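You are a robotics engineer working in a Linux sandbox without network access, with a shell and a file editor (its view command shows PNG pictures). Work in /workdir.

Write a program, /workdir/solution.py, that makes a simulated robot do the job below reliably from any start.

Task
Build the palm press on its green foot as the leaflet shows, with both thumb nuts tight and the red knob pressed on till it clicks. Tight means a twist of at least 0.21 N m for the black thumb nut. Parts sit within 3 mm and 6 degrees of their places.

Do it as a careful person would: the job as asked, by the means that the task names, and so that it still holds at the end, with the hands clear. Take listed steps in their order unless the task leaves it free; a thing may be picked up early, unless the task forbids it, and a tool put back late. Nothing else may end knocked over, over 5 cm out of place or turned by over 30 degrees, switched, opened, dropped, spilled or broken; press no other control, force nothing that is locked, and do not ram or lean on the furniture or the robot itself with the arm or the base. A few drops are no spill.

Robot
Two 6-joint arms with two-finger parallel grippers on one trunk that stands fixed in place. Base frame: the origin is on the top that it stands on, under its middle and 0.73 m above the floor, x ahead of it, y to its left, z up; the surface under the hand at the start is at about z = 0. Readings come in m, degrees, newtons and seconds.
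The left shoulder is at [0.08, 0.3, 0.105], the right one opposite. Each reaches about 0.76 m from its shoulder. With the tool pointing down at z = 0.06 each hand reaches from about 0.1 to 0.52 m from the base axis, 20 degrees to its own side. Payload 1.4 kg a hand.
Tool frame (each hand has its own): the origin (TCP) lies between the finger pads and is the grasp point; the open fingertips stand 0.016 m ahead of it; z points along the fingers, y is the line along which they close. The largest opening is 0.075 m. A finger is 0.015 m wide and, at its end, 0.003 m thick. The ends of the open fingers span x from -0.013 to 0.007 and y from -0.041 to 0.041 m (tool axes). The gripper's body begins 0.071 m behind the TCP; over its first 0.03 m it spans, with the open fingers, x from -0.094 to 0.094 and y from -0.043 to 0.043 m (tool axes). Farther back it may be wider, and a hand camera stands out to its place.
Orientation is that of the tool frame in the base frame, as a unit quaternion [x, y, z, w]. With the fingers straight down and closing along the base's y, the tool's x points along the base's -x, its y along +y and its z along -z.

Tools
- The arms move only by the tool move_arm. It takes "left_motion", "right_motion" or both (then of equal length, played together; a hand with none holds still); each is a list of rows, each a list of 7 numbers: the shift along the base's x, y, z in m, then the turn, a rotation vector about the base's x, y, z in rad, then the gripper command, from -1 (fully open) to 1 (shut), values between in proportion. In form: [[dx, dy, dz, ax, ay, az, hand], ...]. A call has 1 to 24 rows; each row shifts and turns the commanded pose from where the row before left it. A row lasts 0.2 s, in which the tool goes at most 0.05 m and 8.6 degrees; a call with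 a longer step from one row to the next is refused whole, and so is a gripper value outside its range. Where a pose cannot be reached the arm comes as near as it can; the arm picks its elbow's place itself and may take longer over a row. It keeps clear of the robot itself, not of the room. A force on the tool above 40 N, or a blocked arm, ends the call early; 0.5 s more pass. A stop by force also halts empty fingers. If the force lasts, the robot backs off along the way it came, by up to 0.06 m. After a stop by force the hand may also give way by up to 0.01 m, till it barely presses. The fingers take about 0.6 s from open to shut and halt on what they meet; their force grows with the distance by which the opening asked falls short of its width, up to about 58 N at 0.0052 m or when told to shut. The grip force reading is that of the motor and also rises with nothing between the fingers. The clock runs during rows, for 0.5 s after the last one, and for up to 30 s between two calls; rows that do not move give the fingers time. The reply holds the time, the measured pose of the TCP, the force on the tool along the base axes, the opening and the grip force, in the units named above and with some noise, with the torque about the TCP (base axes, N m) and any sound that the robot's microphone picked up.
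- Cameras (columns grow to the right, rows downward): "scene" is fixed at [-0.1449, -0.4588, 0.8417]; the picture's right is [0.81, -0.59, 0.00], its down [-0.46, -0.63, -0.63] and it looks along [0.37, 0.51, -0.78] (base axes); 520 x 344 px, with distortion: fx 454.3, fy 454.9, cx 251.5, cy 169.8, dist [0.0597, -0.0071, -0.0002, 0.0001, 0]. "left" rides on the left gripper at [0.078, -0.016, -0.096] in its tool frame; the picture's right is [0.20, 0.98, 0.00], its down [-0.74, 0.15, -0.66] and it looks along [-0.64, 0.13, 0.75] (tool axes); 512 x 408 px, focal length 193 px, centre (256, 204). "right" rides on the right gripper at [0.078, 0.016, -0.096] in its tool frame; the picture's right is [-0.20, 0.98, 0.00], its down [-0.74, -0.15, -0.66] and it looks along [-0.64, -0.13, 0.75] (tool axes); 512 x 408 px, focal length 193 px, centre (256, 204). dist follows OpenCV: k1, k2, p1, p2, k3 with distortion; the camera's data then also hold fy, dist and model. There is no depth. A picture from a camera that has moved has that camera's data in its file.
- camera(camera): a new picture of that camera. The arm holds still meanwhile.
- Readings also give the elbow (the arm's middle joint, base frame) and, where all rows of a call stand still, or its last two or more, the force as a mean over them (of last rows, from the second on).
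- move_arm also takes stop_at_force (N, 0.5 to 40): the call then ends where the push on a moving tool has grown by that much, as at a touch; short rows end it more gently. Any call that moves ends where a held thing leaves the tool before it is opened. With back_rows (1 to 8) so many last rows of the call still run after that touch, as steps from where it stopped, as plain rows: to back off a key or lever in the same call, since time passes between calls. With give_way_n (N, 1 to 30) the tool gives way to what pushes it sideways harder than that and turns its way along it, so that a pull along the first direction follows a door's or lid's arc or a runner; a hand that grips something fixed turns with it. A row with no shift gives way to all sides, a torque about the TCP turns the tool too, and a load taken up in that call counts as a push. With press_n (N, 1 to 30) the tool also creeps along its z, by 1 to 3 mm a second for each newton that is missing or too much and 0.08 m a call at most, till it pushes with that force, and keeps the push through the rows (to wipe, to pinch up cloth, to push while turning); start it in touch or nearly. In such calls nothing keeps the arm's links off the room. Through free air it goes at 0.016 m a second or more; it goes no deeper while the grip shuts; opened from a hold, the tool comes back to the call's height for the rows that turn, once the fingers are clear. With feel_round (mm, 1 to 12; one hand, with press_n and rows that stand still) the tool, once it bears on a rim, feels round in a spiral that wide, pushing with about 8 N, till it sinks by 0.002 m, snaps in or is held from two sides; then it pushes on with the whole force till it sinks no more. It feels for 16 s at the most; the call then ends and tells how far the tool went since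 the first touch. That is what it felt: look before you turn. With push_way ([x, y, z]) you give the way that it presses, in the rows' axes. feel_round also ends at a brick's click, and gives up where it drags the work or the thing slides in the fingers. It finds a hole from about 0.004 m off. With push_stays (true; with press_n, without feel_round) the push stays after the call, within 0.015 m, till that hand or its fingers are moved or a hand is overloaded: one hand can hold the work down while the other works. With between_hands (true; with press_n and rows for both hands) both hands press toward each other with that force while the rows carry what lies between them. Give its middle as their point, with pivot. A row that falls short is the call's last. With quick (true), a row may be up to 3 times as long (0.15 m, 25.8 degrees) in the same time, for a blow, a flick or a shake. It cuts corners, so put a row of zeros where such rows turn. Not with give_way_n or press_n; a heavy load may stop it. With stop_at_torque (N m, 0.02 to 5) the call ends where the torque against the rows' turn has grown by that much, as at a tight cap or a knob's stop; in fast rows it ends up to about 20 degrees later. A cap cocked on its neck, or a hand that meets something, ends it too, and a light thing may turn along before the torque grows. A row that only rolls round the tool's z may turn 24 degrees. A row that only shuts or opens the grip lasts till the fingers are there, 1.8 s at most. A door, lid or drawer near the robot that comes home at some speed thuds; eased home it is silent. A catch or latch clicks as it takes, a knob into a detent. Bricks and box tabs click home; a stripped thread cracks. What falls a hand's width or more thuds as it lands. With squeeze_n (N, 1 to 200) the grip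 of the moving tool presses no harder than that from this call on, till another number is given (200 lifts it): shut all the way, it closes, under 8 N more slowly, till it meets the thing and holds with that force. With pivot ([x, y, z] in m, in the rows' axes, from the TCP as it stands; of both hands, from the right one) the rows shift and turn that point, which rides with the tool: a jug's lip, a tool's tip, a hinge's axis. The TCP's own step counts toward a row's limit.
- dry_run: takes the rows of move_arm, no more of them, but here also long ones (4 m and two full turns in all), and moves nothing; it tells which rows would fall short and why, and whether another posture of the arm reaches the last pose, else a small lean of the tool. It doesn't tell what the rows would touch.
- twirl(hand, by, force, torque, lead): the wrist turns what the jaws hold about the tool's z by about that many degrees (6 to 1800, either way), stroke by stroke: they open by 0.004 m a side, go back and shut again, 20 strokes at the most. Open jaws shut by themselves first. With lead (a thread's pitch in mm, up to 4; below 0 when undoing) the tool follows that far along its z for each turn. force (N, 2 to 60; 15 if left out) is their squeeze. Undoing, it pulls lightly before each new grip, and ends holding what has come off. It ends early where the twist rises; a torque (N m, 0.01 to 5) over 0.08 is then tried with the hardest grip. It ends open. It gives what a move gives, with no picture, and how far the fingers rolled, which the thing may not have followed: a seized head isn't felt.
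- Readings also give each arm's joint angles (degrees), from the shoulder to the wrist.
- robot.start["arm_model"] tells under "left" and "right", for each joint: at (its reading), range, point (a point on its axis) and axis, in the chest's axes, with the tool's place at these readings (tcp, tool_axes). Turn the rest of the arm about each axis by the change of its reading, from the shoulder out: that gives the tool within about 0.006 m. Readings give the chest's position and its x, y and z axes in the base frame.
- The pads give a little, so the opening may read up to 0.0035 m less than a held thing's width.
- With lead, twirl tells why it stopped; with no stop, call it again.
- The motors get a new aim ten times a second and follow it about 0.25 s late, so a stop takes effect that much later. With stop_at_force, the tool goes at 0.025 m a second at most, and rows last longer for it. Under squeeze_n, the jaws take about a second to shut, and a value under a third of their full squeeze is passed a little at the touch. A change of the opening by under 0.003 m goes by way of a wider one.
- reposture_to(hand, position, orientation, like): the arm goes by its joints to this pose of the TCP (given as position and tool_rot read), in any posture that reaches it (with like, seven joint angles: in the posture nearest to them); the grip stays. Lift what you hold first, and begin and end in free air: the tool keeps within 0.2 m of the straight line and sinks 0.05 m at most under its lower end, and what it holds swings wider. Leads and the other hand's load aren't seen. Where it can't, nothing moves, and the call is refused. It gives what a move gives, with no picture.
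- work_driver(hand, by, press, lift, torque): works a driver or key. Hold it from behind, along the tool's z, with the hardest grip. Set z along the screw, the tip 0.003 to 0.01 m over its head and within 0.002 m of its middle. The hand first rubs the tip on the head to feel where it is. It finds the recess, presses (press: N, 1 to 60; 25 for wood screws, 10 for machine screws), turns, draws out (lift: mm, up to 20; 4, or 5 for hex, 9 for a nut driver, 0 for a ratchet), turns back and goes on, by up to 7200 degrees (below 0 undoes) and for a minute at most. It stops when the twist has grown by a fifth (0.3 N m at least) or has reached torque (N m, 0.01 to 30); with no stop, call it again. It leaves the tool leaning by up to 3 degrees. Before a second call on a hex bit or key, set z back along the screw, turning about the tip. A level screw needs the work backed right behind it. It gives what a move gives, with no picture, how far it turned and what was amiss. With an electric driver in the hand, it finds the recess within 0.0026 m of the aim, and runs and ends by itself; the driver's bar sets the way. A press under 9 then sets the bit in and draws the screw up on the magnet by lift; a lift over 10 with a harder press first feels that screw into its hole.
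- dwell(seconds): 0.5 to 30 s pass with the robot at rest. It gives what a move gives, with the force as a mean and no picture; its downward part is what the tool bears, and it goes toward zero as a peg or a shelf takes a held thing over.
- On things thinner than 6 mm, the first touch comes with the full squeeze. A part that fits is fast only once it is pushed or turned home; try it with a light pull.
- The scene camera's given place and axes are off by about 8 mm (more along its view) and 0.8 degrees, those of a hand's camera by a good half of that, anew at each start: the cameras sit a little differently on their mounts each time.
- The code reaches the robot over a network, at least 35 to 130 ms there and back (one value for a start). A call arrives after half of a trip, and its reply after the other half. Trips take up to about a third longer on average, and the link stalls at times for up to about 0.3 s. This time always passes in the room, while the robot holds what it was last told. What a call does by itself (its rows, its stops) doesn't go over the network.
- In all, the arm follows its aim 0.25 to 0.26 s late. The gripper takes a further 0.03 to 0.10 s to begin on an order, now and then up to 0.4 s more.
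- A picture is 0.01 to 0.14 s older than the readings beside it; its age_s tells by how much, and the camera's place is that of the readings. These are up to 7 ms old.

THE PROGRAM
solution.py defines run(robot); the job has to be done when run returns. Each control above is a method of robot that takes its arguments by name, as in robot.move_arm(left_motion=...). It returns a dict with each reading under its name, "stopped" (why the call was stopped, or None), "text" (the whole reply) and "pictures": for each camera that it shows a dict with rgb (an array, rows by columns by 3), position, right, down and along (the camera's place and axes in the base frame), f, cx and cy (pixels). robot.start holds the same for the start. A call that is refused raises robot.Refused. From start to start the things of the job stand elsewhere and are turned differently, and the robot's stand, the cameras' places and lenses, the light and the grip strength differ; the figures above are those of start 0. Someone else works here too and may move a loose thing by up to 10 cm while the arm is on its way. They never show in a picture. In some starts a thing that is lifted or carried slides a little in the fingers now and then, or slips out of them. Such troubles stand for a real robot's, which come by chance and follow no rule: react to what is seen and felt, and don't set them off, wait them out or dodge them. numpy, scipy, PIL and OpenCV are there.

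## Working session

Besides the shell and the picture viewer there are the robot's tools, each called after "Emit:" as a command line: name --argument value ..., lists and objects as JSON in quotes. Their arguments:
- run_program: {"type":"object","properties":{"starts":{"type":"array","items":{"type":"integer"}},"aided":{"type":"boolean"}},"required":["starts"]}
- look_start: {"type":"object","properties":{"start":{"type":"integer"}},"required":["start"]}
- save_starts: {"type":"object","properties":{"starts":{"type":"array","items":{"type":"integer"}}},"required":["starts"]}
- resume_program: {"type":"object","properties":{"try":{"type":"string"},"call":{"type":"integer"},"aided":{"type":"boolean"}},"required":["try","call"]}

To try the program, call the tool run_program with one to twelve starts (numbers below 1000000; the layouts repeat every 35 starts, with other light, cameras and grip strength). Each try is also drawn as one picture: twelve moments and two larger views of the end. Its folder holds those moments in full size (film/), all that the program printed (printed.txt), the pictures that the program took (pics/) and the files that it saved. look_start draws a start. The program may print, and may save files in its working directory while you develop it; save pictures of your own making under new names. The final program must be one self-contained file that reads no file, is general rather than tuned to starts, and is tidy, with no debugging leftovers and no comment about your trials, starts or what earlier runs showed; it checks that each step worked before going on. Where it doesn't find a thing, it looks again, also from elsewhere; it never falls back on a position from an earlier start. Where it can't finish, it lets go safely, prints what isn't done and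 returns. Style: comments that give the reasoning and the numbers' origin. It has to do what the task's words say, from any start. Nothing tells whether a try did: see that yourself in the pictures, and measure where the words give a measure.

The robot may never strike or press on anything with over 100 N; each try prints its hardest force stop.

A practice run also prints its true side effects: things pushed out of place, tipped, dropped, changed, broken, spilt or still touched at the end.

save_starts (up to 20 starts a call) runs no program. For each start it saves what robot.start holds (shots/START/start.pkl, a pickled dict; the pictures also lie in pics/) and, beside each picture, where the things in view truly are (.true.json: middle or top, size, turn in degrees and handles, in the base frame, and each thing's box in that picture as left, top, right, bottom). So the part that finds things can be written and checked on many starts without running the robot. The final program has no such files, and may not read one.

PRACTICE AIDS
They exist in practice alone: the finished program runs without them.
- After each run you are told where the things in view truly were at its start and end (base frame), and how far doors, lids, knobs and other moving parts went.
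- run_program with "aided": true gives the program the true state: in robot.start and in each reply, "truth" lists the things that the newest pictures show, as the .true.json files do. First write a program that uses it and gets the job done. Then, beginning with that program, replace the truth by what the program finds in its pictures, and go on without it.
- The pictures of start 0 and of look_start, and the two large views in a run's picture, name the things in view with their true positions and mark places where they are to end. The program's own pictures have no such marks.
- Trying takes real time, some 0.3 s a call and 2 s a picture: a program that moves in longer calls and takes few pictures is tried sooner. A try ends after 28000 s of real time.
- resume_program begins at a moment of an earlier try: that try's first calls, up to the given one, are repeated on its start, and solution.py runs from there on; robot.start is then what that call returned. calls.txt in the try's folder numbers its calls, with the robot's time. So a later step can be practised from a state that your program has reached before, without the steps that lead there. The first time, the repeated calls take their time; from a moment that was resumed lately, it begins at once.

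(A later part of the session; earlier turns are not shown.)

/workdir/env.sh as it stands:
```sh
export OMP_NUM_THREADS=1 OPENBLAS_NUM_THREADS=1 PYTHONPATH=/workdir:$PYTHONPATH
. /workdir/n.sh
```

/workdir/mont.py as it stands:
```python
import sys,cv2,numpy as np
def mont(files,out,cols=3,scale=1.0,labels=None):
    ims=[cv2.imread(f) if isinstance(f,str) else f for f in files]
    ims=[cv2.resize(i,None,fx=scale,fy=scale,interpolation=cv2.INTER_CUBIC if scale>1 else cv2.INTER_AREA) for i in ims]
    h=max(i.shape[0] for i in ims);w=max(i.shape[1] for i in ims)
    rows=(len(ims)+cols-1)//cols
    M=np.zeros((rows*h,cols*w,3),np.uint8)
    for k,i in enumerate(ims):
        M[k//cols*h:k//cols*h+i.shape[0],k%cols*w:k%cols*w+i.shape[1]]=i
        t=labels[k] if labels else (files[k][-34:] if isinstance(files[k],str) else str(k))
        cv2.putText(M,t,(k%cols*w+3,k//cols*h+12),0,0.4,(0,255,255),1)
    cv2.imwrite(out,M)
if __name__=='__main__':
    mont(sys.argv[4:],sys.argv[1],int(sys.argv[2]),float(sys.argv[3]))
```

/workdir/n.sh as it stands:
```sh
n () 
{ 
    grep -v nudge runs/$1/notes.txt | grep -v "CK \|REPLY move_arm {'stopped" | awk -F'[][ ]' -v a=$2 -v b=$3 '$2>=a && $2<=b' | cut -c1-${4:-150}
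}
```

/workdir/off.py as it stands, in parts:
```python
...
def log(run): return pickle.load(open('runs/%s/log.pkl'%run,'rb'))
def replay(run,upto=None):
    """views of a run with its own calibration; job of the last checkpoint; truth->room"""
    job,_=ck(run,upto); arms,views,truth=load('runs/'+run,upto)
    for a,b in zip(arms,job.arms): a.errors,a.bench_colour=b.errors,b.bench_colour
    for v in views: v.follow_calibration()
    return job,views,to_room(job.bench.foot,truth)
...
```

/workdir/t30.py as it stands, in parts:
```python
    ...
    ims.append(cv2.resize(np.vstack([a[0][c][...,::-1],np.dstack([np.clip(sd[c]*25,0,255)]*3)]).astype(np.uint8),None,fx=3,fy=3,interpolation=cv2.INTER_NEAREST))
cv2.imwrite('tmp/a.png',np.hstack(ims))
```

```bash
cd /workdir && cat src/i_job.py; cat dev.py
```

```text
# ---------------------------------------------------------------- the job

# Joint angles of the left arm; the right one mirrors them. The lookouts together show the
# whole bench from above, with the arm high up and well inside the bench's edges.
RAISED = DEG * np.array([0, -15, 97, 80, 0, 0])
PARKED = DEG * np.array([3, -38, 100, 45, 0, 0])
LOOKOUTS = DEG * np.array([
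    (-15, -15, 97, 80, 0, 0), (-40, -15, 97, 84, 0, -60), (3, 0, 82, 84, 0, -40),
    (-10, -15, 97, 84, 20, -75), (-10, -25, 105, 84, 20, -110), (-38, -22, 103, 84, -20, 40),
    (-30, 0, 82, 84, 0, 75), (-15, -25, 105, 84, -20, 110), (10, -15, 97, 84, -20, 110),
    (10, -15, 97, 84, -20, 40)])
# How freely a fit may move a part whose place is known but for the calibration's last errors.
KNOWN = [0.8 * MM, 0.8 * MM, 0.5 * MM, 0.1 * DEG, 0.1 * DEG, 0.2 * DEG]

# The leaflet's steps: the part, and how far along the foot its seat lies.
STEPS = [("die", 0), ("sleeve", -0.05), ("sleeve", 0.05), ("bridge", 0), ("nut", -0.05),
         ("nut", 0.05), ("spring", 0), ("ram", 0), ("knob", 0)]
RECEIVERS = {"nut": "bridge", "spring": "bridge", "ram": "bridge", "knob": "ram"}  # else the foot
THREAD_PITCH, NUT_DOWN = 1.25 * MM, 109 * MM  # M8; the height of the bridge's top
# Joint friction alone reads as a twist of up to 0.12 N m. A squeeze of 15 N slips at about
# 0.23 N m, so it runs a nut down without harm. Tight is the task's 0.21, that friction and a margin.
SEATED_TWIST, TIGHT_TWIST, RUNNING_SQUEEZE, FULL_SQUEEZE = 0.17, 0.4, 15, 200


def above(part, tool, gap):
    """The tool's pose, raised till the fingertips are by a gap higher than the part."""
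    return raised(tool, part.top + gap + 16 * MM - tool[2, 3])


def settled(part, frame):
    """The pose that a part tips into when it is let go on the bench."""
    tilt = np.arccos(np.clip(frame[2, 2], -1, 1))
    change = min((DEG * rest - tilt for rest in LOOKS[part.kind][1]), key=abs)
    axis = np.cross(UP, frame[:3, 2])
    return part.resting(carry(frame, part.height / 2 * UP) * (1, 1, 0),
                        turn(change * axis / (norm(axis) + 1e-9)) @ frame[:3, :3])


def lose(part, why, *hints):
    """Mark a part as missing; returns the failure that tells of it."""
    part.hints, part.frame, part.fitted = [part.frame, *hints], None, False
    return Failed(f"the {part.kind} {why}")


class Job:
    """The two arms at work on the bench, one at a time while the other is parked."""

    def __init__(self, robot):
        self.arms = [Arm(robot, name) for name in ("left", "right")]
        self.bench = None

    def park(self):
        parked = self.arm.mirrored(PARKED)
        if abs(self.arm.aim - parked).max() > 5 * DEG:
            travel(self.bench, self.arm, self.arm.tool_for(parked))

    def use(self, arm):
        if arm is not self.arm:
            self.park()
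            self.arm = arm

    # ------------------------------------------------------------ looking

    def look_out(self, lookouts):
        views = []
        for arm in self.arms:
            for joints in arm.mirrored(lookouts):
                drive(arm, [joints], rest=2)
                views.append(arm.look())
            drive(arm, [arm.mirrored(PARKED)])
            measure_bench_colour(arm, views[-len(lookouts):])
        return views

    def look_at_foot(self, foot, earlier):
        """Views of the foot in new postures, high up and short of the leaflet behind it."""
        def surely_clear(arm, joints):
            tool = arm.tool_for(joints)
            front = carry(tool, hand_surface(WIDEST))[:, 0].max()
            return (front < max(foot.place[0] + 0.06, 0.44) and tool[0, 3] > 0.14
                    and arm.side * tool[1, 3] > -0.14)

        views = []
        for arm in self.arms:
            used = [view.posture[0] for view in earlier if view.arm is arm]
            for joints in viewpoints(arm, foot.place + 0.03 * UP, 7, surely_clear, used):
                path = route(arm, [arm.goal, arm.tool_for(joints)], 0.17)
                if arm.can_follow(path):
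                    drive(arm, path, rest=2, learn=True)
                    views.append(arm.look())
            drive(arm, route(arm, [arm.goal, arm.tool_for(arm.mirrored(PARKED))], 0.17))
        return views

    def survey(self):
        """Look over the bench, calibrate the arms on the foot, and find the parts."""
        for arm in self.arms:
            arm.send(arm.rows_through([arm.joints + DEG * np.array([0, -10, 0, 3, 0, 0]), RAISED]))
            arm.restate_aim(arm.mirrored(LOOKOUTS[0]))
        views = self.look_out(LOOKOUTS)
        foot = spot_foot(views)
        if foot is None:
            views += self.look_out(LOOKOUTS * (1, 1, 1, 0.9, 0, -1))
            foot = spot_foot(views)
        if foot is None:
            raise Hopeless("the green foot is nowhere in sight")
        close = []
        for _ in range(3):
            close += self.look_at_foot(foot, close)
            agreeing = calibrate(self.arms, views + close, foot)
            note('calibrated', agreeing, foot.frame[:2])  #DBG
            if min(agreeing) >= 7:  # six numbers from each view, for 30 unknowns
                break
        else:
            raise Hopeless("the views of the foot do not agree with one another")
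        self.bench = Bench(views + close, foot)
        self.bench.find_missing(views + close, fallen=False)

    def search(self):
        """Look for the missing parts from nearby: first where they may be, then all over."""
        bench, views = self.bench, []
        spots = [np.array([x, bench.foot.place[1] + y, 0]) for x in (0.1, 0.27, 0.44)
                 for y in (-0.36, -0.14, 0.08, 0.3)]
        for part in bench.missing():
            hint = (part.hints or [bench.foot.frame])[0][:3, 3] * (1, 1, 0)
            spots = sorted([hint, *spots], key=lambda spot, hint=hint: norm(spot - hint))
            while part.frame is None:
                if not spots:
                    raise Hopeless(f"the {part.kind} is nowhere to be seen")
                views += self.look_at(spots.pop(0) + 0.02 * UP)
                bench.find_missing(views, fallen=True)

    def look_at(self, spot):
        """Some views of a spot, by the handier arm if that has a safe way to them."""
        def allowed(arm, joints):
            eye = (arm.tool_for(joints) @ arm.given_mount)[:3, 3]
            past = spot + 0.03 * (eye - spot) / norm(eye - spot)
            return (not any(thing.hides(past[None], eye)[0] for thing in self.bench.things())
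                    and clearance(self.bench, arm, joints) > 0.025)

        views = []
        for arm in sorted(self.arms, key=lambda arm: abs(norm(spot - arm.base) - 0.33)):
            for joints in viewpoints(arm, spot, 3, allowed, lowest=0.14):
                self.use(arm)
                set_opening(arm, WIDEST, 1)
                way = find_way(self.bench, arm, arm.tool_for(joints))
                if way:
                    drive(arm, way, rest=2)
                    views.append(arm.look())
            if len(views) > 1:
                break
        return views

    def check_resting(self, part):
        """Measure a part that should be resting before the hand; returns how far off it is."""
        view = self.arm.look()
        frame, met = locate_resting(part, [view], 10 * MM, self.bench.things(part))
        note('measure', part.kind, ((frame - part.frame)[:3, 3] / MM).round(1), met, debug_view(view, Thing(part.kind, frame)))  #DBG
        if met < part.least_met:
            raise lose(part, "is not where it was expected")
        expected, part.frame = part.middle, frame
        return norm(part.middle - expected)

    def check_held(self):
        """Measure the part in the fingers; returns the view."""
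        arm, part = self.arm, self.arm.held
        part.frame, view = arm.tool @ arm.in_hand, arm.look()
        frame, met = locate_held(part, view, arm.tool, self.bench.things(part))
        note('held', part.kind, (step_between(part.frame, frame) / ([MM] * 3 + [DEG] * 3)).round(1), met, debug_view(view, Thing(part.kind, frame)))  #DBG
        if not arm.grips(arm.grasp.hold.width) or met < part.least_met:
            raise Failed(f"the {part.kind} is not seen in the fingers")
        part.frame, arm.in_hand = frame, inverse(arm.tool) @ frame
        return view

    # ------------------------------------------------------------ handling

    def pick(self, grasp):
        arm, part, (planned, width) = self.arm, grasp.part, grasp.hold
        part.frame = grasp.lift
        tool = part.frame @ inverse(planned)
        arm.barred.append(arm.joints_for(tool))
        set_opening(arm, width + SPARE, 1, squeeze_n=FULL_SQUEEZE)
        travel(self.bench, arm, above(part, tool, 0.02), rest=2, learn=True)
        if self.check_resting(part) > 6 * MM:
            raise Failed(f"the {part.kind} has moved")
        tool = part.frame @ inverse(planned)
        glide(arm, above(part, tool, 6 * MM), 0.04, rest=2, learn=True)
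        glide(arm, tool, rest=2, learn=True)
        home_in(arm, PAD, carry(tool, PAD), 0.7 * MM)
        # The fingers will centre and square the part along their y; the other errors stay.
        off = step_between(pose(PAD), inverse(arm.tool) @ tool @ pose(PAD)) * (1, 0, 1, 0, 1, 0)
        arm.in_hand = pose(PAD) @ step(off) @ pose(-PAD) @ planned
        set_opening(arm, 0, 4)
        note('gripped', part.kind, arm.opening / MM, arm.reply[arm.name + '_finger_force'])  #DBG
        if not arm.grips(width):
            raise lose(part, "was missed by the fingers")
        arm.grasp = grasp._replace(lift=part.frame)
        glide(arm, raised(arm.goal, 0.03), 0.06, rest=1)
        self.check_held()
        off = step_between(pose(PAD), arm.in_hand @ inverse(planned) @ pose(PAD))
        if norm(off[:3]) > 8 * MM or norm(off[3:]) > 8 * DEG:
            raise Failed(f"the {part.kind} has slid in the fingers")
        arm.barred.pop()

    def carry_to(self, frame):
        """Carry the held part to a pose in free air, and see how it then lies in the fingers."""
        travel(self.bench, self.arm, frame @ inverse(self.arm.in_hand), rest=1)
        self.check_held()

    def let_go(self, frame):
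        """Open and draw back; returns how far the part is then seen from this pose."""
        arm, part = self.arm, self.arm.held
        drive(arm, [arm.joints])  # a strained arm would jump as the fingers open
        opening, arm.grasp, part.frame = arm.grasp.hold.width + RELEASE, None, frame
        set_opening(arm, opening)
        glide(arm, above(part, arm.goal, 0.02), rest=1)
        return self.check_resting(part)

    def set_down(self, frame):
        arm = self.arm
        self.carry_to(raised(frame, 15 * MM))
        glide(arm, raised(frame, 4 * MM) @ inverse(arm.in_hand), 0.02, rest=2, learn=True)
        glide(arm, raised(frame, -MM) @ inverse(arm.in_hand), 0.01, rest=1)
        self.let_go(settled(arm.held, frame))

    def short_of(self, seat):
        """How far the held part is still above its seat."""
        return (self.arm.tool @ self.arm.in_hand - seat)[2, 3]

    def start_in(self, seat):
        """Bring the held part to its seat and start it there; returns the seat as it is seen.

        The part is dipped 6 mm by the shoulder alone. If it stays up on the rim, which the soft
        arm feels as a few newtons, it is lifted and dipped again a little to the side.
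        """
        arm, part, bench = self.arm, self.arm.held, self.bench
        sizes = HANDLING[part.kind]
        depth, rise = sizes.entry - sizes.home, sizes.approach - sizes.home
        started = (5 if part.kind == "knob" else 3) * MM  # under the knob the spring gives too
        receiver = next(thing for thing in bench.things()
                        if thing.kind == RECEIVERS.get(part.kind, "foot"))
        self.carry_to(raised(seat, rise + 10 * MM))
        for attempt in range(9):
            if attempt % 3 == 0:
                glide(arm, raised(seat, rise) @ inverse(arm.in_hand), 0.02, rest=2,
                      learn=attempt == 0)
                if attempt == 0: checkpoint(self, 'hover', part.kind, seat)  #DBG
                sighted = Thing(receiver.kind, receiver.frame)
                refine(sighted, [self.check_held()], KNOWN, bench.things(receiver),
                       pose(sighted.middle))
                note('receiver', (sighted.frame - receiver.frame)[:3, 3] / MM)  #DBG
                seen = sighted.frame @ inverse(receiver.frame) @ seat
            tip = arm.in_hand[:3, 3]
            sink = point_slopes(arm, tip)[:, 1]
            aside = turn(2.4 * attempt * UP)[0] * 0.5 * MM * np.sqrt(attempt)  # a sunflower spiral
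            hover = pose(depth * UP + aside + 4 * MM * sink / sink[2]) @ seen
            glide(arm, hover @ inverse(arm.in_hand), rest=2, learn=attempt == 0)
            home_in(arm, tip, hover[:3, 3], 0.4 * MM)
            note('hover', (arm.tool @ arm.in_hand - seen)[:3, 3] / MM, turn_of(arm.tool @ arm.in_hand @ inverse(seen)) / DEG)  #DBG
            drive(arm, [arm.joints - np.eye(6)[1] * down * MM / sink[2] for down in range(2, 11, 2)],
                  rest=1)
            note('tap', part.kind, attempt, (depth - self.short_of(seen)) / MM, arm.reply[arm.name + '_wrist_force'])  #DBG
            if self.short_of(seen) < depth - started:
                return seen
        raise Failed(f"the {part.kind} does not go in")

    def press_on(self, seat):
        """Press the knob ever harder till it clicks, which takes about 5 N."""
        arm = self.arm
        for force in range(3, 19, 3):
            below = raised(seat, self.short_of(seat) - 2 * MM)
            drive(arm, [arm.joints_for(below @ inverse(arm.in_hand))], rest=1, push=force)
            note('press', force, self.short_of(seat) / MM, arm.reply[arm.name + '_wrist_force'], arm.heard)  #DBG
            if "snap" in arm.heard or "click" in arm.heard:
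                glide(arm, raised(seat, -MM) @ inverse(arm.in_hand), 0.04, rest=1)
                return
        raise Failed("the knob has not clicked")

    def slide_home(self, seat):
        """Lower a started part; if it binds, push a little. A spring would then leap off."""
        arm, part = self.arm, self.arm.held
        for push in [0] if part.wire else [0, 4, 8]:
            glide(arm, raised(seat, -MM) @ inverse(arm.in_hand), 0.04, rest=1, push=push)
            note('home', part.kind, push, self.short_of(seat) / MM, arm.reply[arm.name + '_wrist_force'])  #DBG
            if self.short_of(seat) < 2.5 * MM:
                return
        self.check_held()
        if self.short_of(seat) > 4 * MM:
            raise Failed(f"the {part.kind} sticks above its seat")

    def put_in(self, seat):
        arm, part = self.arm, self.arm.held
        arm.barred.append(arm.joints_for(seat @ inverse(arm.in_hand)))
        arm.heard = ""
        finish = self.press_on if part.kind == "knob" else self.slide_home
        finish(self.start_in(seat))
        if self.let_go(seat) > 3 * MM:
            part.frame = seat
            raise lose(part, "does not seem to sit right")

    def screw(self, nut):
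        """Run a nut down in long strokes with a light grip. Before it can seat, which would
        twist it out of that grip, go on with the hardest one in small steps till it is tight.
        """
        width, begun_at = HANDLING["nut"].width, nut.place[2]
        arm, stroke = choose_stroke(self.bench, self.arms, nut, begun_at - NUT_DOWN)
        if len(stroke) < 5:
            raise Hopeless("there is no room to turn the nut")
        note('stroke', arm.name, len(stroke), np.arccos(-stroke[0][2, 2]) / DEG)  #DBG

        def path(tools, lower=0.0):
            return [arm.joints_for(raised(tool, nut.place[2] - begun_at - lower)) for tool in tools]

        self.use(arm)
        set_opening(arm, width + SPARE, 1)
        travel(self.bench, arm, above(nut, stroke[0], 0.01))
        glide(arm, stroke[0], 0.04, rest=2, learn=True)
        turns, twist, per_row = 0, 0, STROKE_STEP / (2 * np.pi)
        while twist < TIGHT_TWIST and turns < 9:
            turns_left = (nut.place[2] - NUT_DOWN) / THREAD_PITCH
            running = twist < SEATED_TWIST and turns_left > 0.25 + len(stroke) * per_row
            set_opening(arm, 0, 1 if running else 4,
                        squeeze_n=RUNNING_SQUEEZE if running else FULL_SQUEEZE)
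            if not arm.grips(width):
                raise Failed("the fingers have missed the nut")
            twists = []  #DBG
            done = 1
            while done < len(stroke) and twist < (SEATED_TWIST if running else TIGHT_TWIST):
                rows = len(stroke) // 2 if running else 2 if twist < SEATED_TWIST else 1
                tools, done = stroke[done:done + rows], done + rows
                # For its first turn the nut is pressed down a little, so that the thread takes.
                drive(arm, path(tools, 1.5 * MM * (turns < 1)), rest=int(not running))
                turns += len(tools) * per_row
                nut.frame[2, 3] = max(begun_at - turns * THREAD_PITCH, NUT_DOWN)
                twist = arm.reply[arm.name + "_torque"][2]
                twists.append(twist)  #DBG
            note('turned', turns, twists, arm.opening / MM, arm.reply[arm.name + '_finger_force'], (arm.tool - arm.goal)[:3, 3] / MM)  #DBG
            drive(arm, [arm.joints])
            set_opening(arm, width + SPARE, 1 if running else 2)
            if twist < TIGHT_TWIST:
                drive(arm, path(stroke[:done][::-1]))
        glide(arm, above(nut, arm.goal, 0.02))
        arm.restate_aim(arm.target)  # so many rows add up to an error of about half a degree
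        if twist < TIGHT_TWIST or nut.place[2] > NUT_DOWN + THREAD_PITCH:
            raise Failed("the nut has not come down tight on the bridge")
        return True

    # ------------------------------------------------------------ the steps

    def bring(self, kind, seat):
        """Make one move toward getting a part of this kind onto its seat; True once it is there."""
        bench = self.bench
        parts = [part for part in bench.loose() if part.kind == kind]
        for part in parts:
            if part.upright and norm(part.place - seat[:3, 3]) < 3.5 * MM:
                part.frame, part.fitted = seat.copy(), True
                return True
        hidden = [part for part in bench.loose() if part.kind in RECEIVERS and kind not in RECEIVERS
                  and norm(part.place - bench.foot.place) < 0.15
                  and press_would_hide(bench, self.arms, part)]
        grasp, direct = hidden and grasp_for_stopover(bench, self.arms, hidden[0]), False
        if not (grasp and grasp.merit):
            grasp, direct = next_grasp(bench, self.arms, parts, seat)
        note('grasp', grasp.part.kind, grasp.merit, grasp.arm.name, carry(inverse(grasp.hold.in_hand), PAD) / MM, np.arctan2(grasp.hold.in_hand[0, 2], -grasp.hold.in_hand[2, 2]) / DEG, direct or grasp.put[:3, 3])  #DBG
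        self.use(grasp.arm)
        if all(guard_allows(grasp.arm, frame @ inverse(grasp.hold.in_hand))
               for frame in (grasp.lift, grasp.put)):
            self.pick(grasp)
            (self.put_in if direct else self.set_down)(grasp.put)
        return False

    def recover(self):
        """After a mishap: free the hand, and put what it still holds back where it was."""
        arm, grasp = self.arm, self.arm.grasp
        arm.trims *= 0  # they may have been learnt against an obstacle
        if grasp:
            set_opening(arm, 0)  # gives empty fingers the time to shut
            if not arm.grips(grasp.hold.width):
                grasp.part.frame, arm.grasp = arm.tool @ arm.in_hand, None
                print(lose(grasp.part, "has slipped out of the fingers", grasp.put))
        if not arm.held and arm.grip == 1:
            set_opening(arm, arm.opening + RELEASE)
        if arm.tool[2, 3] < 0.25:
            glide(arm, raised(arm.tool, 0.02 if arm.held else 0.04))
        arm.restate_aim(arm.target)
        checkpoint(self, 'trouble')  #DBG
        if arm.held:
            self.set_down(grasp.lift)

    def persist(self, action, *arguments):
        """Repeat an action till it reports that it is done, recovering from each mishap."""
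        troubled = False
        for _ in range(20):
            try:
                if troubled:
                    self.recover()
                    troubled = False
                self.search()
                if action(*arguments):
                    for arm in self.arms:
                        arm.barred.clear()
                    return
            except (Failed, self.arm.robot.Refused) as mishap:
                troubled = True
                print(mishap)
                note('TROUBLE', mishap)  #DBG
        raise Hopeless("too many tries have failed")

    def fit(self, kind, along):
        seat = self.bench.foot.frame @ pose([along, 0, HANDLING[kind].home])
        checkpoint(self, 'before', kind, along)  #DBG
        self.persist(self.bring, kind, seat)
        if kind == "nut":
            checkpoint(self, 'screw', along)  #DBG
            self.persist(self.screw,
                         min(self.bench.parts, key=lambda part: norm(part.place - seat[:3, 3])))

    def leave(self):
        """End with the hands empty and clear of the work."""
        for attempt in range(3):
            with contextlib.suppress(Failed, self.arm.robot.Refused):
                if attempt or self.arm.grip == 1:
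                    self.recover()
                self.park()
                return
        print(f"The {self.arm.name} arm could not be parked.")


def run(robot):
    job, steps = Job(robot), list(STEPS)
    try:
        job.survey()
        while steps:
            job.fit(*steps[0])
            del steps[0]
        print("The press is built, both nuts are tight and the knob has clicked.")
    except (Hopeless, Failed, robot.Refused) as why:
        print(f"Stopped, as {why}. Not fitted: {', '.join(kind for kind, _ in steps)}.")
    if job.bench:
        job.leave()
    if not steps:
        for _ in range(3):  # the spring may go on quivering for a minute after it is let go
            robot.dwell(seconds=30)



# ======== development wrapper
import pickle as _pk, time as _time, os as _os, traceback as _tb
np.set_printoptions(precision=3, suppress=True, linewidth=200)
_LOG = []; _T0 = _time.time(); _NOTES = [None]; _TRUTH = {}; _CLOCK = [0]
def note(*a):
    s = '[%d %.0fs] ' % (_call(), _CLOCK[0]) + ' '.join('%.3f' % x if isinstance(x, (float, np.floating)) else str(x).replace('\n', '') for x in a)
    if _NOTES[0]: _NOTES[0].write(s + '\n'); _NOTES[0].flush()
    else: print(s)
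_KIND = {'brass nest die':'die','spacer sleeve':'sleeve','green press bridge':'bridge','return spring':'spring','steel ram':'ram','black thumb nut':'nut','red palm knob':'knob'}
_BASE = [0]
def _call(): return _BASE[0] + len(_LOG) - 1
def _named():
    import sys, types
    if 'sol_dev' not in sys.modules:
        m = sys.modules['sol_dev'] = types.ModuleType('sol_dev')
        for k, v in list(globals().items()):
            if isinstance(v, type) and v.__module__ == Job.__module__ or k in ('Handling', 'Grasp'): setattr(m, k, v)
        for v in list(vars(m).values()):
            if isinstance(v, type): v.__module__ = 'sol_dev'
def checkpoint(job, *what):
    if _NOTES[0]:
        _named(); _pk.dump((job, what), open('ck%03d.pkl' % _call(), 'wb')); note('CK', *what[:2])
def restore(robot, path):
    _named(); job, what = _pk.load(open('/workdir/' + path, 'rb')); _BASE[0] = int(path[-7:-4])
    for arm in job.arms: arm.robot = robot
    return job, what
def debug_view(view, thing):
    """save a zoomed overlay; return the truth of that kind"""
    if not _NOTES[0]: return ''
    p = unhidden_edges(view, thing)[0]
    if len(p):
        u = view.project(p); c = (u.min(0) + u.max(0)) / 2; S = 300 / (np.ptp(u, axis=0).max() + 30)
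        im = cv2.warpAffine(view.rgb[..., ::-1], np.array([[S, 0, 150 - S * c[0]], [0, S, 150 - S * c[1]]]), (300, 300), flags=cv2.INTER_CUBIC)
        for x, y in np.rint((u - c) * S + 150).astype(int): im[y - 1:y + 1, x - 1:x + 1] = (0, 255, 255)
        _os.makedirs('dbg', exist_ok=True); cv2.imwrite('dbg/%03d_%s.png' % (_call(), thing.kind), im)
    return [(t['centre'], t.get('tilt')) for t in _LOG[-1][2].get('truth') or [] if _KIND.get(t['name']) == thing.kind and norm(t['centre'][:2] - thing.place[:2]) < 0.04]
class _Rec:
    def __init__(s, r): s._r = r; s.start = r.start; s.Refused = r.Refused; _LOG.append(('start', {}, r.start)); s.truth = r.start.get('truth')
    def __reduce__(s): return (str, ('robot',))
    def __getattr__(s, n):
        def f(**k):
            try: r = getattr(s._r, n)(**k)
            except s.Refused as e:
                _LOG.append((n, k, str(e))); note('REFUSED', n, e); raise
            _LOG.append((n, k, r)); _CLOCK[0] = r.get('clock', _CLOCK[0]); s.truth = r.get('truth')
            extra = {a: b for a, b in r.items() if b and not a.startswith(('left', 'right', 'chest')) and a not in ('text', 'clock', 'pictures', 'truth', 'taken') and not a.startswith(('stopped in', 'stops so', 'dry'))}
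            if extra: note('REPLY', n, extra)
            return r
        return f
_run = run
def run(robot):
    _NOTES[0] = open('notes.txt', 'w')
    try: _run(_Rec(robot))
    except BaseException:
        note(_tb.format_exc().replace('\n', ' | ')); print(_tb.format_exc()[-500:])
    finally:
        note('END real', _time.time() - _T0, 'cpu', _time.process_time()); _pk.dump(_LOG, open('log.pkl', 'wb'))
```

```bash
cd /workdir && . ./env.sh && grep -h -A14 "grasp bridge" runs/0{21,30,31}_start*/notes.txt 2>/dev/null | grep -E "grasp bridge|held bridge" | cut -c1-130 | awk '/grasp/{printf "\n%s", $0; next} {printf " | %s", substr($0,index($0,"bridge")+7,45)}' | cut -c1-200 | sed 's/^\[[0-9]* [0-9]*s\] grasp bridge//' | sort -k3 | head -70; ls runs | sed 's/_start.*//' | sort | uniq -c | tail -14
```

```text
 0.864 left [ 0.  0. 14.] -10.000 True | [ 0.  -0.  -0.   0.   0.  -0.1] 0.528 [([0.17 | [-0.4 -0.2  0.3 -0.1  0.2  0.1] 0.464 [([0.28 | [-0.3 -0.2  0.4 -0.2  0.1  0. ] 0.476 [(
 0.916 left [ 0.  0. 14.] -10.000 True | [ 0.2 -0.4 -0.3 -0.1 -0.1 -0.1] 0.527 [([0.33 | [ 0.1 -0.1 -0.2 -0.  -0.2  0. ] 0.456 [([0.22 | [-0. -0.  0. -0. -0.  0.] 0.456 [([0.229
 0.837 left [ 0.  0. 14.] -10.000 True | [ 0.7  0.3 -0.5  0.1 -0.4 -0.1] 0.531 [([0.14
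 0.912 left [ 0.  0. 14.] -10.000 True | [ 0.7 -0.3  1.1  0.  -0.8  0.2] 0.530 [([0.11 | [-0.   0.   0.1 -0.   0.1  0. ] 0.483 [([0.27 | [-0.  -0.1  0.1 -0.   0.  -0. ] 0.474 [(
 0.920 right [ 0.  0. 14.] -10.000 True | [ 1.2  0.4 -0.1  0.  -0.1 -0.1] 0.515 [([0.26
 0.894 left [ 0.  0. 14.] -10.000 True | [ 1.5 -0.   3.9  0.1 -3.   0.1] 0.258 [([0.32 | [-2.5  0.   1.1 -0.   2.  -0.2] 0.354 [([0.23 | [-0.  -0.   0.1  0.1 -0.1  0.1] 0.331 [(
 0.833 left [ 0.  0. 14.] -10.000 True | [-0.  -0.1  0.1  0.1 -0.3  0.1] 0.528 [([0.16 | [ 0.2  0.1 -0.4  0.  -0.3 -0.1] 0.495 [([0.27 | [ 0.1  0.  -0.  -0.  -0.1 -0. ] 0.496 [(
 0.943 right [ 0.  0. 14.] -10.000 True | [-0.2  0.2 -0.2  0.  -0.2 -0. ] 0.561 [([0.29 | [ 0.1  0.1  0.   0.  -0.1  0.1] 0.487 [([0.22
 0.898 right [ 0.  0. 14.] -10.000 True | [-0.3  0.   0.5  0.1 -0.1  0.1] 0.551 [([0.14 | [-0.1  0.1  0.3  0.   0.2 -0.1] 0.488 [([0.28 | [-0.1  0.1  0.2 -0.   0.1 -0. ] 0.493 [
 0.866 left [ 0.  0. 14.] -10.000 True | [-0.3 -0.1  0.2  0.   0.3  0.3] 0.526 [([0.17 | [-0.3 -0.   0.2 -0.   0.1  0.1] 0.493 [([0.27 | [-0.1 -0.   0.   0.  -0.  -0. ] 0.505 [(
 0.899 left [ 0.  0. 14.] -10.000 True | [-0.3 -0.2  0.2  0.1  0.1  0. ] 0.537 [([0.29 | [-0.3 -0.2  0.3  0.   0.1  0.1] 0.468 [([0.22 | [-0.1 -0.   0.1  0.1  0.   0. ] 0.452 [(
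 0.894 right [ 0.  0. 14.] -10.000 True | [-0.8  0.  -0.  -0.1 -0.4  0. ] 0.512 [] | [-0.   0.1 -0.1 -0.   0.   0.1] 0.461 [] | [ 0.  -0.  -0.  -0.1 -0.   0. ] 0.467 []
 0.821 left [ 0.  0. 14.] -10.000 True | [-1.  -0.2  0.2 -0.1 -0.2 -0.2] 0.535 [([0.16 | [ 0.1 -0.1 -0.1 -0.1 -0.1 -0. ] 0.515 [([0.28 | [-0.  -0.   0.  -0.1  0.  -0. ] 0.521 [(
 0.813 left [ 0.  0. 18.] -10.000 True | [-0.1  0.  -0.1 -0.  -0.2 -0.1] 0.554 [([0.18 | [ 0. -0. -0.  0. -0. -0.] 0.507 [([0.229, 0.1 | [ 0.  0. -0.  0. -0.  0.] 0.496 [([0.23,
 0.301 right [ 0.  0. 18.] -20.000 True | [ 0.2 -0.1 -0.4 -0.1  0.   0.1] 0.557 [([0.07 | [ 1.8 -0.2 -4.8 -0.1  6.3  0. ] 0.189 [([0.23 | [-1.9 -0.2  3.9 -0.1 14.  -0.2] 0.323 [
 0.756 left [ 0.  0. 18.] -20.000 True | [ 0.4 -0.1 -0.4 -0.2 -0.2  0.2] 0.517 [([0.33 | [-0.  -0.1 -0.  -0.2  0.1  0.1] 0.485 [([0.27 | [-0.1 -0.   0.1 -0.2  0.1  0. ] 0.501 [(
 0.756 left [ 0.  0. 18.] -20.000 True | [ 0.7 -0.2 -0.4 -0.1 -0.3  0.2] 0.505 [([0.33 | [-0.1 -0.1  0.1 -0.1  0.   0. ] 0.492 [([0.28 | [-0.1 -0.   0.1 -0.1  0.  -0. ] 0.488 [(
 0.766 right [ 0.  0. 18.] -20.000 True | [-0.2  0.1 -0.1 -0.1  0.   0.1] 0.522 [([0.25 | [-0.1 -0.1 -0.1 -0.  -0.2  0. ] 0.490 [([0.27 | [ 0.2  0.   0.   0.  -1.  -0. ] 0.504 [
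 0.778 right [ 0.  0. 18.] -20.000 True | [-0.7  0.2 -2.4 -0.  -0.8 -0. ] 0.537 [([0.23
 0.343 right [ 0.  0. 18.] -20.000 True | [-1.2 -0.4  0.4 -0.1  0.5  0.2] 0.534 [([0.07 | [-3.7 -0.1  1.  -0.  15.4  0.2] 0.176 [([0.21 | [-1.7 -0.   1.9 -0.   6.1  0.1] 0.144 [
 0.580 left [ 0.  0. 28.] 0.000 [ 0.33   0.235 -0.   ] | [ 0.2  0.7  1.6 -0.9 -0.8  0.2] 0.513 [([0.07
 0.581 left [ 0.  0. 28.] 0.000 [ 0.33   0.235 -0.   ] | [ 0.4  0.3  1.8 -2.1 -1.2  0.3] 0.520 [([0.06
 0.580 left [ 0.  0. 28.] 0.000 [ 0.33   0.235 -0.   ] | [ 0.7 -0.4  1.1 -3.7 -1.7  0.4] 0.467 [([0.07
 0.585 left [ 0.  0. 28.] 0.000 [ 0.33   0.235 -0.   ] | [-1.8 -2.1  0.2 -7.1  6.5  0.6] 0.527 [([0.07 | [ -0.8  -1.  -14.9  -1.9   1.6   0.2] 0.224 [ | [ -2.   -1.9  -6.5 -10.2
 0.585 left [ 0.  0. 28.] 0.000 [ 0.33   0.235 -0.   ] | [-1.8 -2.5  0.3 -7.6  6.7  0.8] 0.527 [([0.07 | [ -2.1  -2.3  -6.3 -10.9   9.5   0.1] 0.261 [
 0.581 right [ 0.  0. 28.] 0.000 [ 0.395 -0.26  -0.   ]
 0.582 right [ 0.  0. 28.] 0.000 [ 0.395 -0.26  -0.   ]
 0.585 left [ 0.  0. 28.] 10.000 [ 0.29  0.24 -0.  ] | [-0.7 -0.3  0.6 -1.   2.1  0. ] 0.552 [([0.07 | [-3.4 -2.  -0.1 -6.3 11.   0.4] 0.533 [([0.29
 0.583 left [ 0.  0. 28.] 10.000 [ 0.33   0.235 -0.   ] | [-1.3 -1.4  0.2 -4.8  4.3  0.9] 0.556 [([0.07 | [ -2.8  -3.3   0.6 -10.    8.6   1. ] 0.487 [
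 0.818 right [-0.  0. 14.] -20.000 True | [ 0.1 -0.1  0.3 -0.  -0.3  0.2] 0.546 [([0.22 | [ 0.  -0.  -0.   0.  -0.1  0. ] 0.482 [([0.22 | [ 0. -0. -0.  0. -0. -0.] 0.462 [([0.22
 0.808 right [-0.  0. 14.] -20.000 True | [ 1.   0.3  0.2 -0.  -0.1 -0.2] 0.493 [([0.27 | [ 0.1  0.1 -0.1  0.  -0.1  0.1] 0.482 [([0.27 | [ 0.1 -0.  -0.  -0.  -0.   0. ] 0.463 [
 0.256 right [-25.   0.  18.] -10.000 True | [-1.5 -0.4 -0.2 -0.2  2.5 -0.1] 0.529 [([0.07 | [  1.4   0.1 -24.2  -0.   -7.1   0. ] 0.113 [ | [-2.2  0.3 -4.7  0.1  9.4  0.6] 0.49
 0.289 right [-50.   0.  14.] -20.000 True | [-1.5 -0.5 -0.3 -0.3  1.3 -0.4] 0.440 [([0.07 | [-0.5 -0.2  0.5 -0.1  0.  -0.1] 0.102 [([0.21 | [ -3.    0.4 -13.6   0.1  14.6   0.4
 0.356 right [-50.   0.  18.] -20.000 True | [-1.4 -0.3  0.1 -0.   0.6  0.1] 0.489 [([0.07 | [-1.  -0.4  1.2 -0.  -1.3 -0.2] 0.130 [([0.21
 0.642 right [25.  0. 18.] -20.000 True | [ 2.2  0.1 -1.5  0.1 -0.8 -0.3] 0.476 [([0.16 | [ 0.2  0.1 -1.7 -0.1 -4.5  0. ] 0.475 [([0.28 | [ 0.   0.1 -0.   0.  -0.1  0.1] 0.460 [
 0.281 right [50.  0. 14.] -10.000 True | [ 0.1 -0.   0.2  0.1 -0.1  0.1] 0.501 [([0.16 | [-1.1 -0.   0.1 -0.  -0.8  0.1] 0.443 [([0.23 | [ 0.2 -0.  -0.2  0.  -0.   0.1] 0.441 [
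 0.277 right [50.  0. 14.] -10.000 True | [-0.3 -0.1  0.5  0.1 -0.6 -0.2] 0.530 [([0.15 | [ 0.8 -0.2 -3.7  0.1 -4.3  0.3] 0.483 [([0.22 | [-0.   0.   0.   0.1  0.2 -0. ] 0.507 [
 0.552 right [50.  0. 14.] -20.000 True | [-0.9  0.2 -0.1  0.1 -0.7 -0.3] 0.525 [([0.24 | [ 0.1 -0.  -0.1  0.   0.   0.1] 0.513 [([0.28 | [ 0.2 -0.1 -0.1 -0.  -0.1  0.1] 0.484 [
     11 018
     12 019
      1 020
     12 021
      1 022
      1 023
      1 024
      1 025
      1 026
      1 027
      1 028
      1 029
     12 030
     12 031
```

```bash
cd /workdir && cat t39.py t40.py t6.py off.py | cut -c1-260; nproc; free -g | head -2
```

```text
# error of the pick-time in_hand (no picture) and of variants, at the hover
from off import *
np.set_printoptions(precision=1,suppress=True,linewidth=200)
H=pickle.load(open('tmp/H.pkl','rb')); E=collections.defaultdict(list)
MID={'die':10,'sleeve':37.5,'bridge':12,'nut':7.5,'spring':7.5,'ram':50.5,'knob':16}
def held(part,view,tool,others,sx,sz,st,wide):
    pads = tool @ pose(PAD)
    level = pads @ pose(axes=turn([0, np.arctan2(-tool[2, 0], -tool[2, 2]), 0]))
    swings = both_ways((15 if part.kind == "bridge" else 2.5) * DEG, 2 * MM / part.reach)
    frames = spread_out(part.frame, level, both_ways(wide * MM, 1.2 * MM), [0], MM * np.arange(-3, 34, 1.5), [0], swings, [0])
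    return locate(part, [view], frames, [sx*MM,.3*MM,sz*MM,.3*DEG,st*DEG,.3*DEG], others, level)[0]
V=[(1.5,1.5,1.5,4),(.6,2,1,0),(.35,2,.7,0),(.2,2,.7,0)]
for run,call,job,v,true,seat,M in H:
    arm=job.arm; part=arm.held; renew(job.bench)
    if run.endswith('40') and call>240: continue
    ds=[]
    for l in open('runs/%s/notes.txt'%run):
        if int(l[1:].split()[0])>call: break
        w=l.split()[2]
        if w=='gripped': ds=[]
        if w=='held': ds.append(np.array(l.split('[')[2].split(']')[0].split(),float)*([MM]*3+[DEG]*3))
    ih=arm.in_hand
    for d in ds[::-1]: ih=ih@inverse(step(d))
    part.frame=arm.tool@ih
    y=arm.tool[:3,1]*(1,1,0); y/=norm(y); A=np.array([np.cross(UP,y),y,UP])
    frs=[part.frame]+[held(part,v,arm.tool,job.bench.things(part),*p) for p in V]
    e=np.array([(A@(carry(fr,MID[part.kind]*MM*UP)-true)/MM)[[0,2]] for fr in frs]); E[part.kind].append(e)
    if part.kind in sys.argv[1:]: print(run,call,e[:,0],e[:,1])
for k,e in E.items(): e=np.array(e); print(k,len(e),'mean x',e[:,:,0].mean(0),'rms x',np.sqrt((e[:,:,0]**2).mean(0)),'z',np.median(e[:,:,1],0))
# sequences of held views from grip on -> tmp/Q.pkl
from off import *
np.set_printoptions(precision=1,suppress=True,linewidth=200)
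H=pickle.load(open('tmp/H.pkl','rb')); Q=[]; cache={}
for run,call,job,v,true,seat,M in H:
    if run.endswith('40') and call>240: continue
    if run not in cache: cache={run:(replay(run),log(run))}
    (_,views,_),L=cache[run]; arm=job.arm; part=arm.held
    for l in open('runs/%s/notes.txt'%run):
        c=int(l[1:].split()[0]); w=l.split()[2]
        if c>call+1: break
        if w=='measure': m=c
        if w=='gripped': g=c; ds=[]; cs=[]; m0=m
        if w=='held':
            cs.append(c)
            if c<=call: ds.append(np.array(l.split('[')[2].split(']')[0].split(),float)*([MM]*3+[DEG]*3))
    ih=arm.in_hand
    for d in ds[::-1]: ih=ih@inverse(step(d))
    V={v.call:v for v in views}
    def tr(v,p): 
        ts=[carry(M,t['centre']) for t in v.truth or [] if KIND.get(t['name'])==part.kind]
        return min(ts,key=lambda q:norm(q-p))
    a=V[m0].arm; a.take_reading(L[g][2]); a.aim=a.joints; T0=a.tool
    tools=[a.tool_at(V[c].posture,a.errors) for c in cs]
    trues=[carry(inverse(T0),tr(V[m0],T0[:3,3]))]+[carry(inverse(T),tr(V[c],T[:3,3])) for c,T in zip(cs,tools)]
    Q.append((run,call,job,ih,[V[c] for c in cs],tools,trues))
pickle.dump(Q,open('tmp/Q.pkl','wb'))
MID={'die':10,'sleeve':37.5,'bridge':12,'nut':7.5,'spring':7.5,'ram':50.5,'knob':16}
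for run,call,job,ih,vs,tools,trues in Q:
    k=job.arm.held.kind
    if k in sys.argv[1:]: e=(carry(inverse(ih),trues)-MID[k]*MM*UP)/MM; print(run,call,k,round(np.arctan2(ih[0,2],-ih[2,2])/DEG),'true-est x',-e[:,0],'z',e[:,2])
from off import *
sol_dev.note=lambda *a:None
def show(g): return '%s%3.0f'%(g.part.kind[:2],100*g.merit)+('%s%.0f/%.0f'%(g.arm.name[0],carry(inverse(g.hold.in_hand),PAD)[2]/MM,np.arcsin(g.hold.in_hand[2,0])/DEG) if 0<g.merit<.6 else '')
for s in sys.argv[1:]:
  arms,b=pickle.load(open('tmp/B%s.pkl'%s,'rb')); renew(b); out=[]; t0=time.time()
  for p in b.parts:
    if p.kind in('nut','spring','ram','knob') and press_would_hide(b,arms,p):
        g=grasp_for_stopover(b,arms,p); out.append('EARLY '+show(g))
        if g.merit: p.frame=g.put; out[-1]+=str((p.place[:2]/MM).round())
  for kind,along in STEPS:
    z=HANDLING[kind]; seat=b.foot.frame@pose([along,0,z.home])
    for i in range(4):
        try: g,d=next_grasp(b,arms,[p for p in b.loose() if p.kind==kind],seat)
        except Hopeless as e: out.append('FAIL '+kind); p=[p for p in b.loose() if p.kind==kind][0]; break
        p=g.part; p.frame=g.put
        if g.merit<.6 or not d: out.append(show(g)+('' if d else '>'+str((p.place[:2]/MM).round())))
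        if d: break
    p.frame=seat;p.fitted=True
    if kind=='nut':
        p.frame=raised(seat,-.0075)
  print(s,'%.0fs'%(time.time()-t0),'|'.join(out),flush=True)
import pickle,json,sys,time,glob
import sol_dev
from sol_dev import *
from mont import mont
KIND={'brass nest die':'die','spacer sleeve':'sleeve','green press bridge':'bridge','return spring':'spring','steel ram':'ram','black thumb nut':'nut','red palm knob':'knob'}
class Fake:
    def __init__(s,start): s.start=start
    def __reduce__(s): return (str,('robot',))
def load(d,upto=None):
    """replay a log: arms, views (with .truth, .call), truth list"""
    L=pickle.load(open(d+'/log.pkl','rb'))[:upto]
    R=Fake(L[0][2]); arms={n:Arm(R,n) for n in ('left','right')}; views=[]; truth={}
    for i,(n,k,r) in enumerate(L):
        if isinstance(r,str): continue
        for t in r.get('truth') or []: truth[t['name'],tuple(t['centre'])]=t
        if n=='move_arm':
            for a in arms.values():
                if a.name+'_motion' in k:
                    T=chain(a.base,a.aim)[0]
                    for row in k[a.name+'_motion']: T=pose(T[:3,3]+row[:3],turn(row[3:6])@T[:3,:3])
                    a.aim=unchain(a.base,T); a.take_reading(r)
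        elif n=='reposture_to':
            a=arms[k['hand']]; a.aim=unchain(a.base,pose(k['position'],Rotation.from_quat(k['orientation']).as_matrix())); a.take_reading(r)
        elif n=='camera' and k['camera'] in arms:
            v=View(arms[k['camera']],r['pictures'][k['camera']]); v.truth=r.get('truth'); v.call=i; views.append(v)
    return list(arms.values()),views,list(truth.values())
def draw(v,things,col=(0,255,255),S=1,im=None,frame=None,others=()):
    if im is None: im=cv2.resize(v.rgb[...,::-1],None,fx=S,fy=S,interpolation=cv2.INTER_CUBIC)
    for t in things:
        p,_=visible_edges(v,t,others)
        for u in v.project(p,frame): 
            x,y=np.rint((u+.5)*S-.5).astype(int)
            if 0<=x<im.shape[1] and 0<=y<im.shape[0]: im[y,x]=col
    return im
def to_room(foot,truth,true_foot=None):
    h=np.array([t for t in truth if t['name']=='ram holder'][0]['centre'])+(-.1,.215,0); h[2]=0
    if abs(h[1]-foot.place[1])>0.04: h[:2]=.28,.06
    return foot.frame@inverse(pose(h,turn(90*DEG*UP)))
def ck(run,call=None):
    import os
    fs=sorted(glob.glob('runs/%s/ck*.pkl'%run),key=lambda f:int(f.split('ck')[-1][:-4]))
    if call is not None: fs=[f for f in fs if int(f.split('ck')[-1][:-4])<=call]
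    return pickle.load(open(fs[-1],'rb'))
def log(run): return pickle.load(open('runs/%s/log.pkl'%run,'rb'))
def replay(run,upto=None):
    """views of a run with its own calibration; job of the last checkpoint; truth->room"""
    job,_=ck(run,upto); arms,views,truth=load('runs/'+run,upto)
    for a,b in zip(arms,job.arms): a.errors,a.bench_colour=b.errors,b.bench_colour
    for v in views: v.follow_calibration()
    return job,views,to_room(job.bench.foot,truth)
def zoom(v,point,half=40,S=4,things=()):
    u=np.rint(v.project(point)).astype(int); im=draw(v,things,S=S)
    im=cv2.copyMakeBorder(im,*[half*S]*4,cv2.BORDER_CONSTANT)
    return np.ascontiguousarray(im[max(u[1],0)*S:(max(u[1],0)+2*half)*S,max(u[0],0)*S:(max(u[0],0)+2*half)*S])
def renew(b):
    """bring an old checkpoint's things up to the present classes"""
    b.fixed=[Thing("robot",pose())]
    for t in [b.foot,*b.parts]:
        n=Thing(t.kind,t.frame); n.fitted=t.fitted; t.__dict__.update(n.__dict__)
    return b
2
               total        used        free      shared  buff/cache   available
Mem:               3           0           2           0           1           3
```

```bash
cd /workdir && . ./env.sh && grep -nE "bridge|TROUBLE|travel" runs/031_start44/notes.txt | sed -n '8,48p' | cut -c1-190; ls runs/031_start44/dbg | grep bridge | tr '\n' ' '
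```

```text
93:[175 275s] travel left [0.247 0.267 0.111] safety 1.000 12 0 False
100:[185 287s] travel left [0.22  0.111 0.195] safety 1.000 19 0 False
111:[197 306s] CK before bridge
112:[197 306s] grasp bridge 0.585 left [ 0.  0. 28.] 0.000 [ 0.33   0.235 -0.   ]
113:[201 310s] travel left [0.06  0.148 0.06 ] safety 1.000 10 0 False
114:[203 313s] measure bridge [-0.  -1.2  0.5] 0.531 [([0.069, 0.146, 0.012], 0)]
118:[208 320s] gripped bridge 17.200 50.800
119:[210 322s] held bridge [-1.8 -2.5  0.3 -7.6  6.7  0.8] 0.527 [([0.074, 0.14, 0.036], 8)]
120:[210 322s] TROUBLE the bridge has slid in the fingers
122:[215 326s] held bridge [ -2.1  -2.3  -6.3 -10.9   9.5   0.1] 0.261 [([0.072, 0.145, 0.024], 11)]
123:[221 334s] measure bridge [ 4.7 -2.3  0.3] 0.504 [([0.074, 0.142, 0.012], 0)]
124:[221 334s] grasp bridge 0.301 right [ 0.  0. 18.] -20.000 True
125:[222 334s] travel left [0.316 0.31  0.364] safety 1.000 19 0 False
126:[227 342s] travel right [0.066 0.139 0.06 ] safety 1.000 22 0 False
127:[230 348s] measure bridge [ 0.5 -1.3 -0. ] 0.535 [([0.074, 0.142, 0.012], 0)]
130:[234 354s] gripped bridge 35.600 50.900
131:[236 356s] held bridge [ 0.2 -0.1 -0.4 -0.1  0.   0.1] 0.557 [([0.074, 0.137, 0.033], 2)]
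132:[237 356s] travel right [0.221 0.054 0.162] safety 1.000 19 0 False
133:[239 361s] held bridge [ 1.8 -0.2 -4.8 -0.1  6.3  0. ] 0.189 [([0.23, 0.063, 0.153], 20)]
134:[239 361s] TROUBLE the bridge is not seen in the fingers
136:[243 365s] travel right [0.067 0.138 0.037] safety 1.000 20 0 False
137:[245 370s] held bridge [-1.9 -0.2  3.9 -0.1 14.  -0.2] 0.323 [([0.074, 0.146, 0.032], 17)]
138:[251 378s] measure bridge [-0.3  3.8  0.1] 0.545 [([0.074, 0.145, 0.012], 0)]
139:[251 378s] grasp bridge 0.581 right [ 0.  0. 28.] 0.000 [ 0.395 -0.26  -0.   ]
141:[252 378s] grasp bridge 0.580 left [ 0.  0. 28.] 0.000 [ 0.33   0.235 -0.   ]
142:[253 378s] travel right [ 0.311 -0.316  0.352] safety 1.000 22 0 False
143:[258 389s] travel left [0.068 0.146 0.06 ] safety 1.000 28 0 False
144:[261 397s] measure bridge [-0.9 -1.1  0.6] 0.517 [([0.074, 0.145, 0.012], 0)]
147:[265 403s] gripped bridge 17.200 51.200
148:[267 404s] held bridge [ 0.2  0.7  1.6 -0.9 -0.8  0.2] 0.513 [([0.073, 0.141, 0.034], 4)]
149:[268 404s] travel left [0.329 0.235 0.046] safety 1.000 34 0 False
151:[269 406s] TROUBLE left arm: stopped in row 4 (left hand): the held thing left the tool; the commanded pose is now the measured one
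153:[274 411s] travel left [0.316 0.31  0.364] safety 1.000 26 0 False
154:[278 421s] travel right [0.139 0.009 0.14 ] safety 1.000 16 0 False
155:[283 426s] travel right [0.042 0.169 0.14 ] safety 1.000 39 0 True
156:[287 437s] travel right [ 0.016 -0.087  0.19 ] safety 0.300 0 2 True
157:[287 437s] sighted bridge [0.064 0.148 0.012] 1.000 0.555 0.344
158:[287 437s] grasp bridge 0.289 right [-50.   0.  14.] -20.000 True
159:[291 446s] travel right [0.072 0.095 0.06 ] safety 0.845 8 0 False
160:[293 449s] measure bridge [0.2 0.2 0.2] 0.538 [([0.072, 0.148, 0.012], 0)]
165:[299 458s] gripped bridge 36.000 50.500
203_bridge.png 210_bridge.png 215_bridge.png 221_bridge.png 230_bridge.png 236_bridge.png 239_bridge.png 245_bridge.png 251_bridge.png 261_bridge.png 267_bridge.png 293_bridge.png 301_bridge.png 304_bridge.png 310_bridge.png 316_bridge.png 325_bridge.png 331_bridge.png 357_bridge.png 363_bridge.png 367_bridge.png 373_bridge.png 379_bridge.png 384_bridge.png 387_bridge.png 389_bridge.png 399_bridge.png 
```

```bash
cd /workdir && . ./env.sh && ls runs/031_start44/pics | sed -n '1,3p'; python3 - <<'E'
from off import *
job,views,M=replay('031_start44',260)
V={v.call:v for v in views}
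ims=[V[c].rgb[...,::-1] for c in (210,230,236,239)]
cv2.imwrite('tmp/a.png',np.vstack([np.hstack(ims[:2]),np.hstack(ims[2:])]))
L=log('031_start44')
for c in range(231,241):
    r=L[c][2]
    print(c,L[c][0],r.get('right_position'),r.get('right_wrist_force'),r.get('right_gripper_width'),[(t['centre'],t.get('tilt')) for t in r.get('truth') or [] if 'bridge' in t['name']])
E
```

```text
000_left.json
000_left.png
000_right.json
231 move_arm [0.0601, 0.1569, 0.0598] [0.0, 3.0, -0.3] 0.05 [([0.074, 0.142, 0.012], 0)]
232 move_arm [0.06, 0.1564, 0.0351] [-0.5, 0.2, 1.7] 0.05 [([0.074, 0.142, 0.012], 0)]
233 move_arm [0.0618, 0.1575, 0.0362] [-0.2, 2.3, -1.6] 0.05 [([0.074, 0.142, 0.012], 0)]
234 move_arm [0.0616, 0.1575, 0.0362] [-0.5, 2.6, -0.1] 0.0356 [([0.074, 0.142, 0.012], 0)]
235 move_arm [0.0619, 0.1527, 0.057] [-0.7, 2.1, -8.6] 0.0356 [([0.074, 0.137, 0.033], 2)]
236 camera None None None [([0.074, 0.137, 0.033], 2)]
237 dry_run None None None [([0.074, 0.137, 0.033], 2)]
238 move_arm [0.2254, 0.0741, 0.1746] [0.7, 3.8, 1.8] 0.0352 [([0.23, 0.063, 0.154], 20)]
239 camera None None None [([0.23, 0.063, 0.153], 20)]
240 move_arm [0.2255, 0.0741, 0.1745] [1.2, 3.0, 2.1] 0.0352 [([0.23, 0.063, 0.153], 20)]
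```

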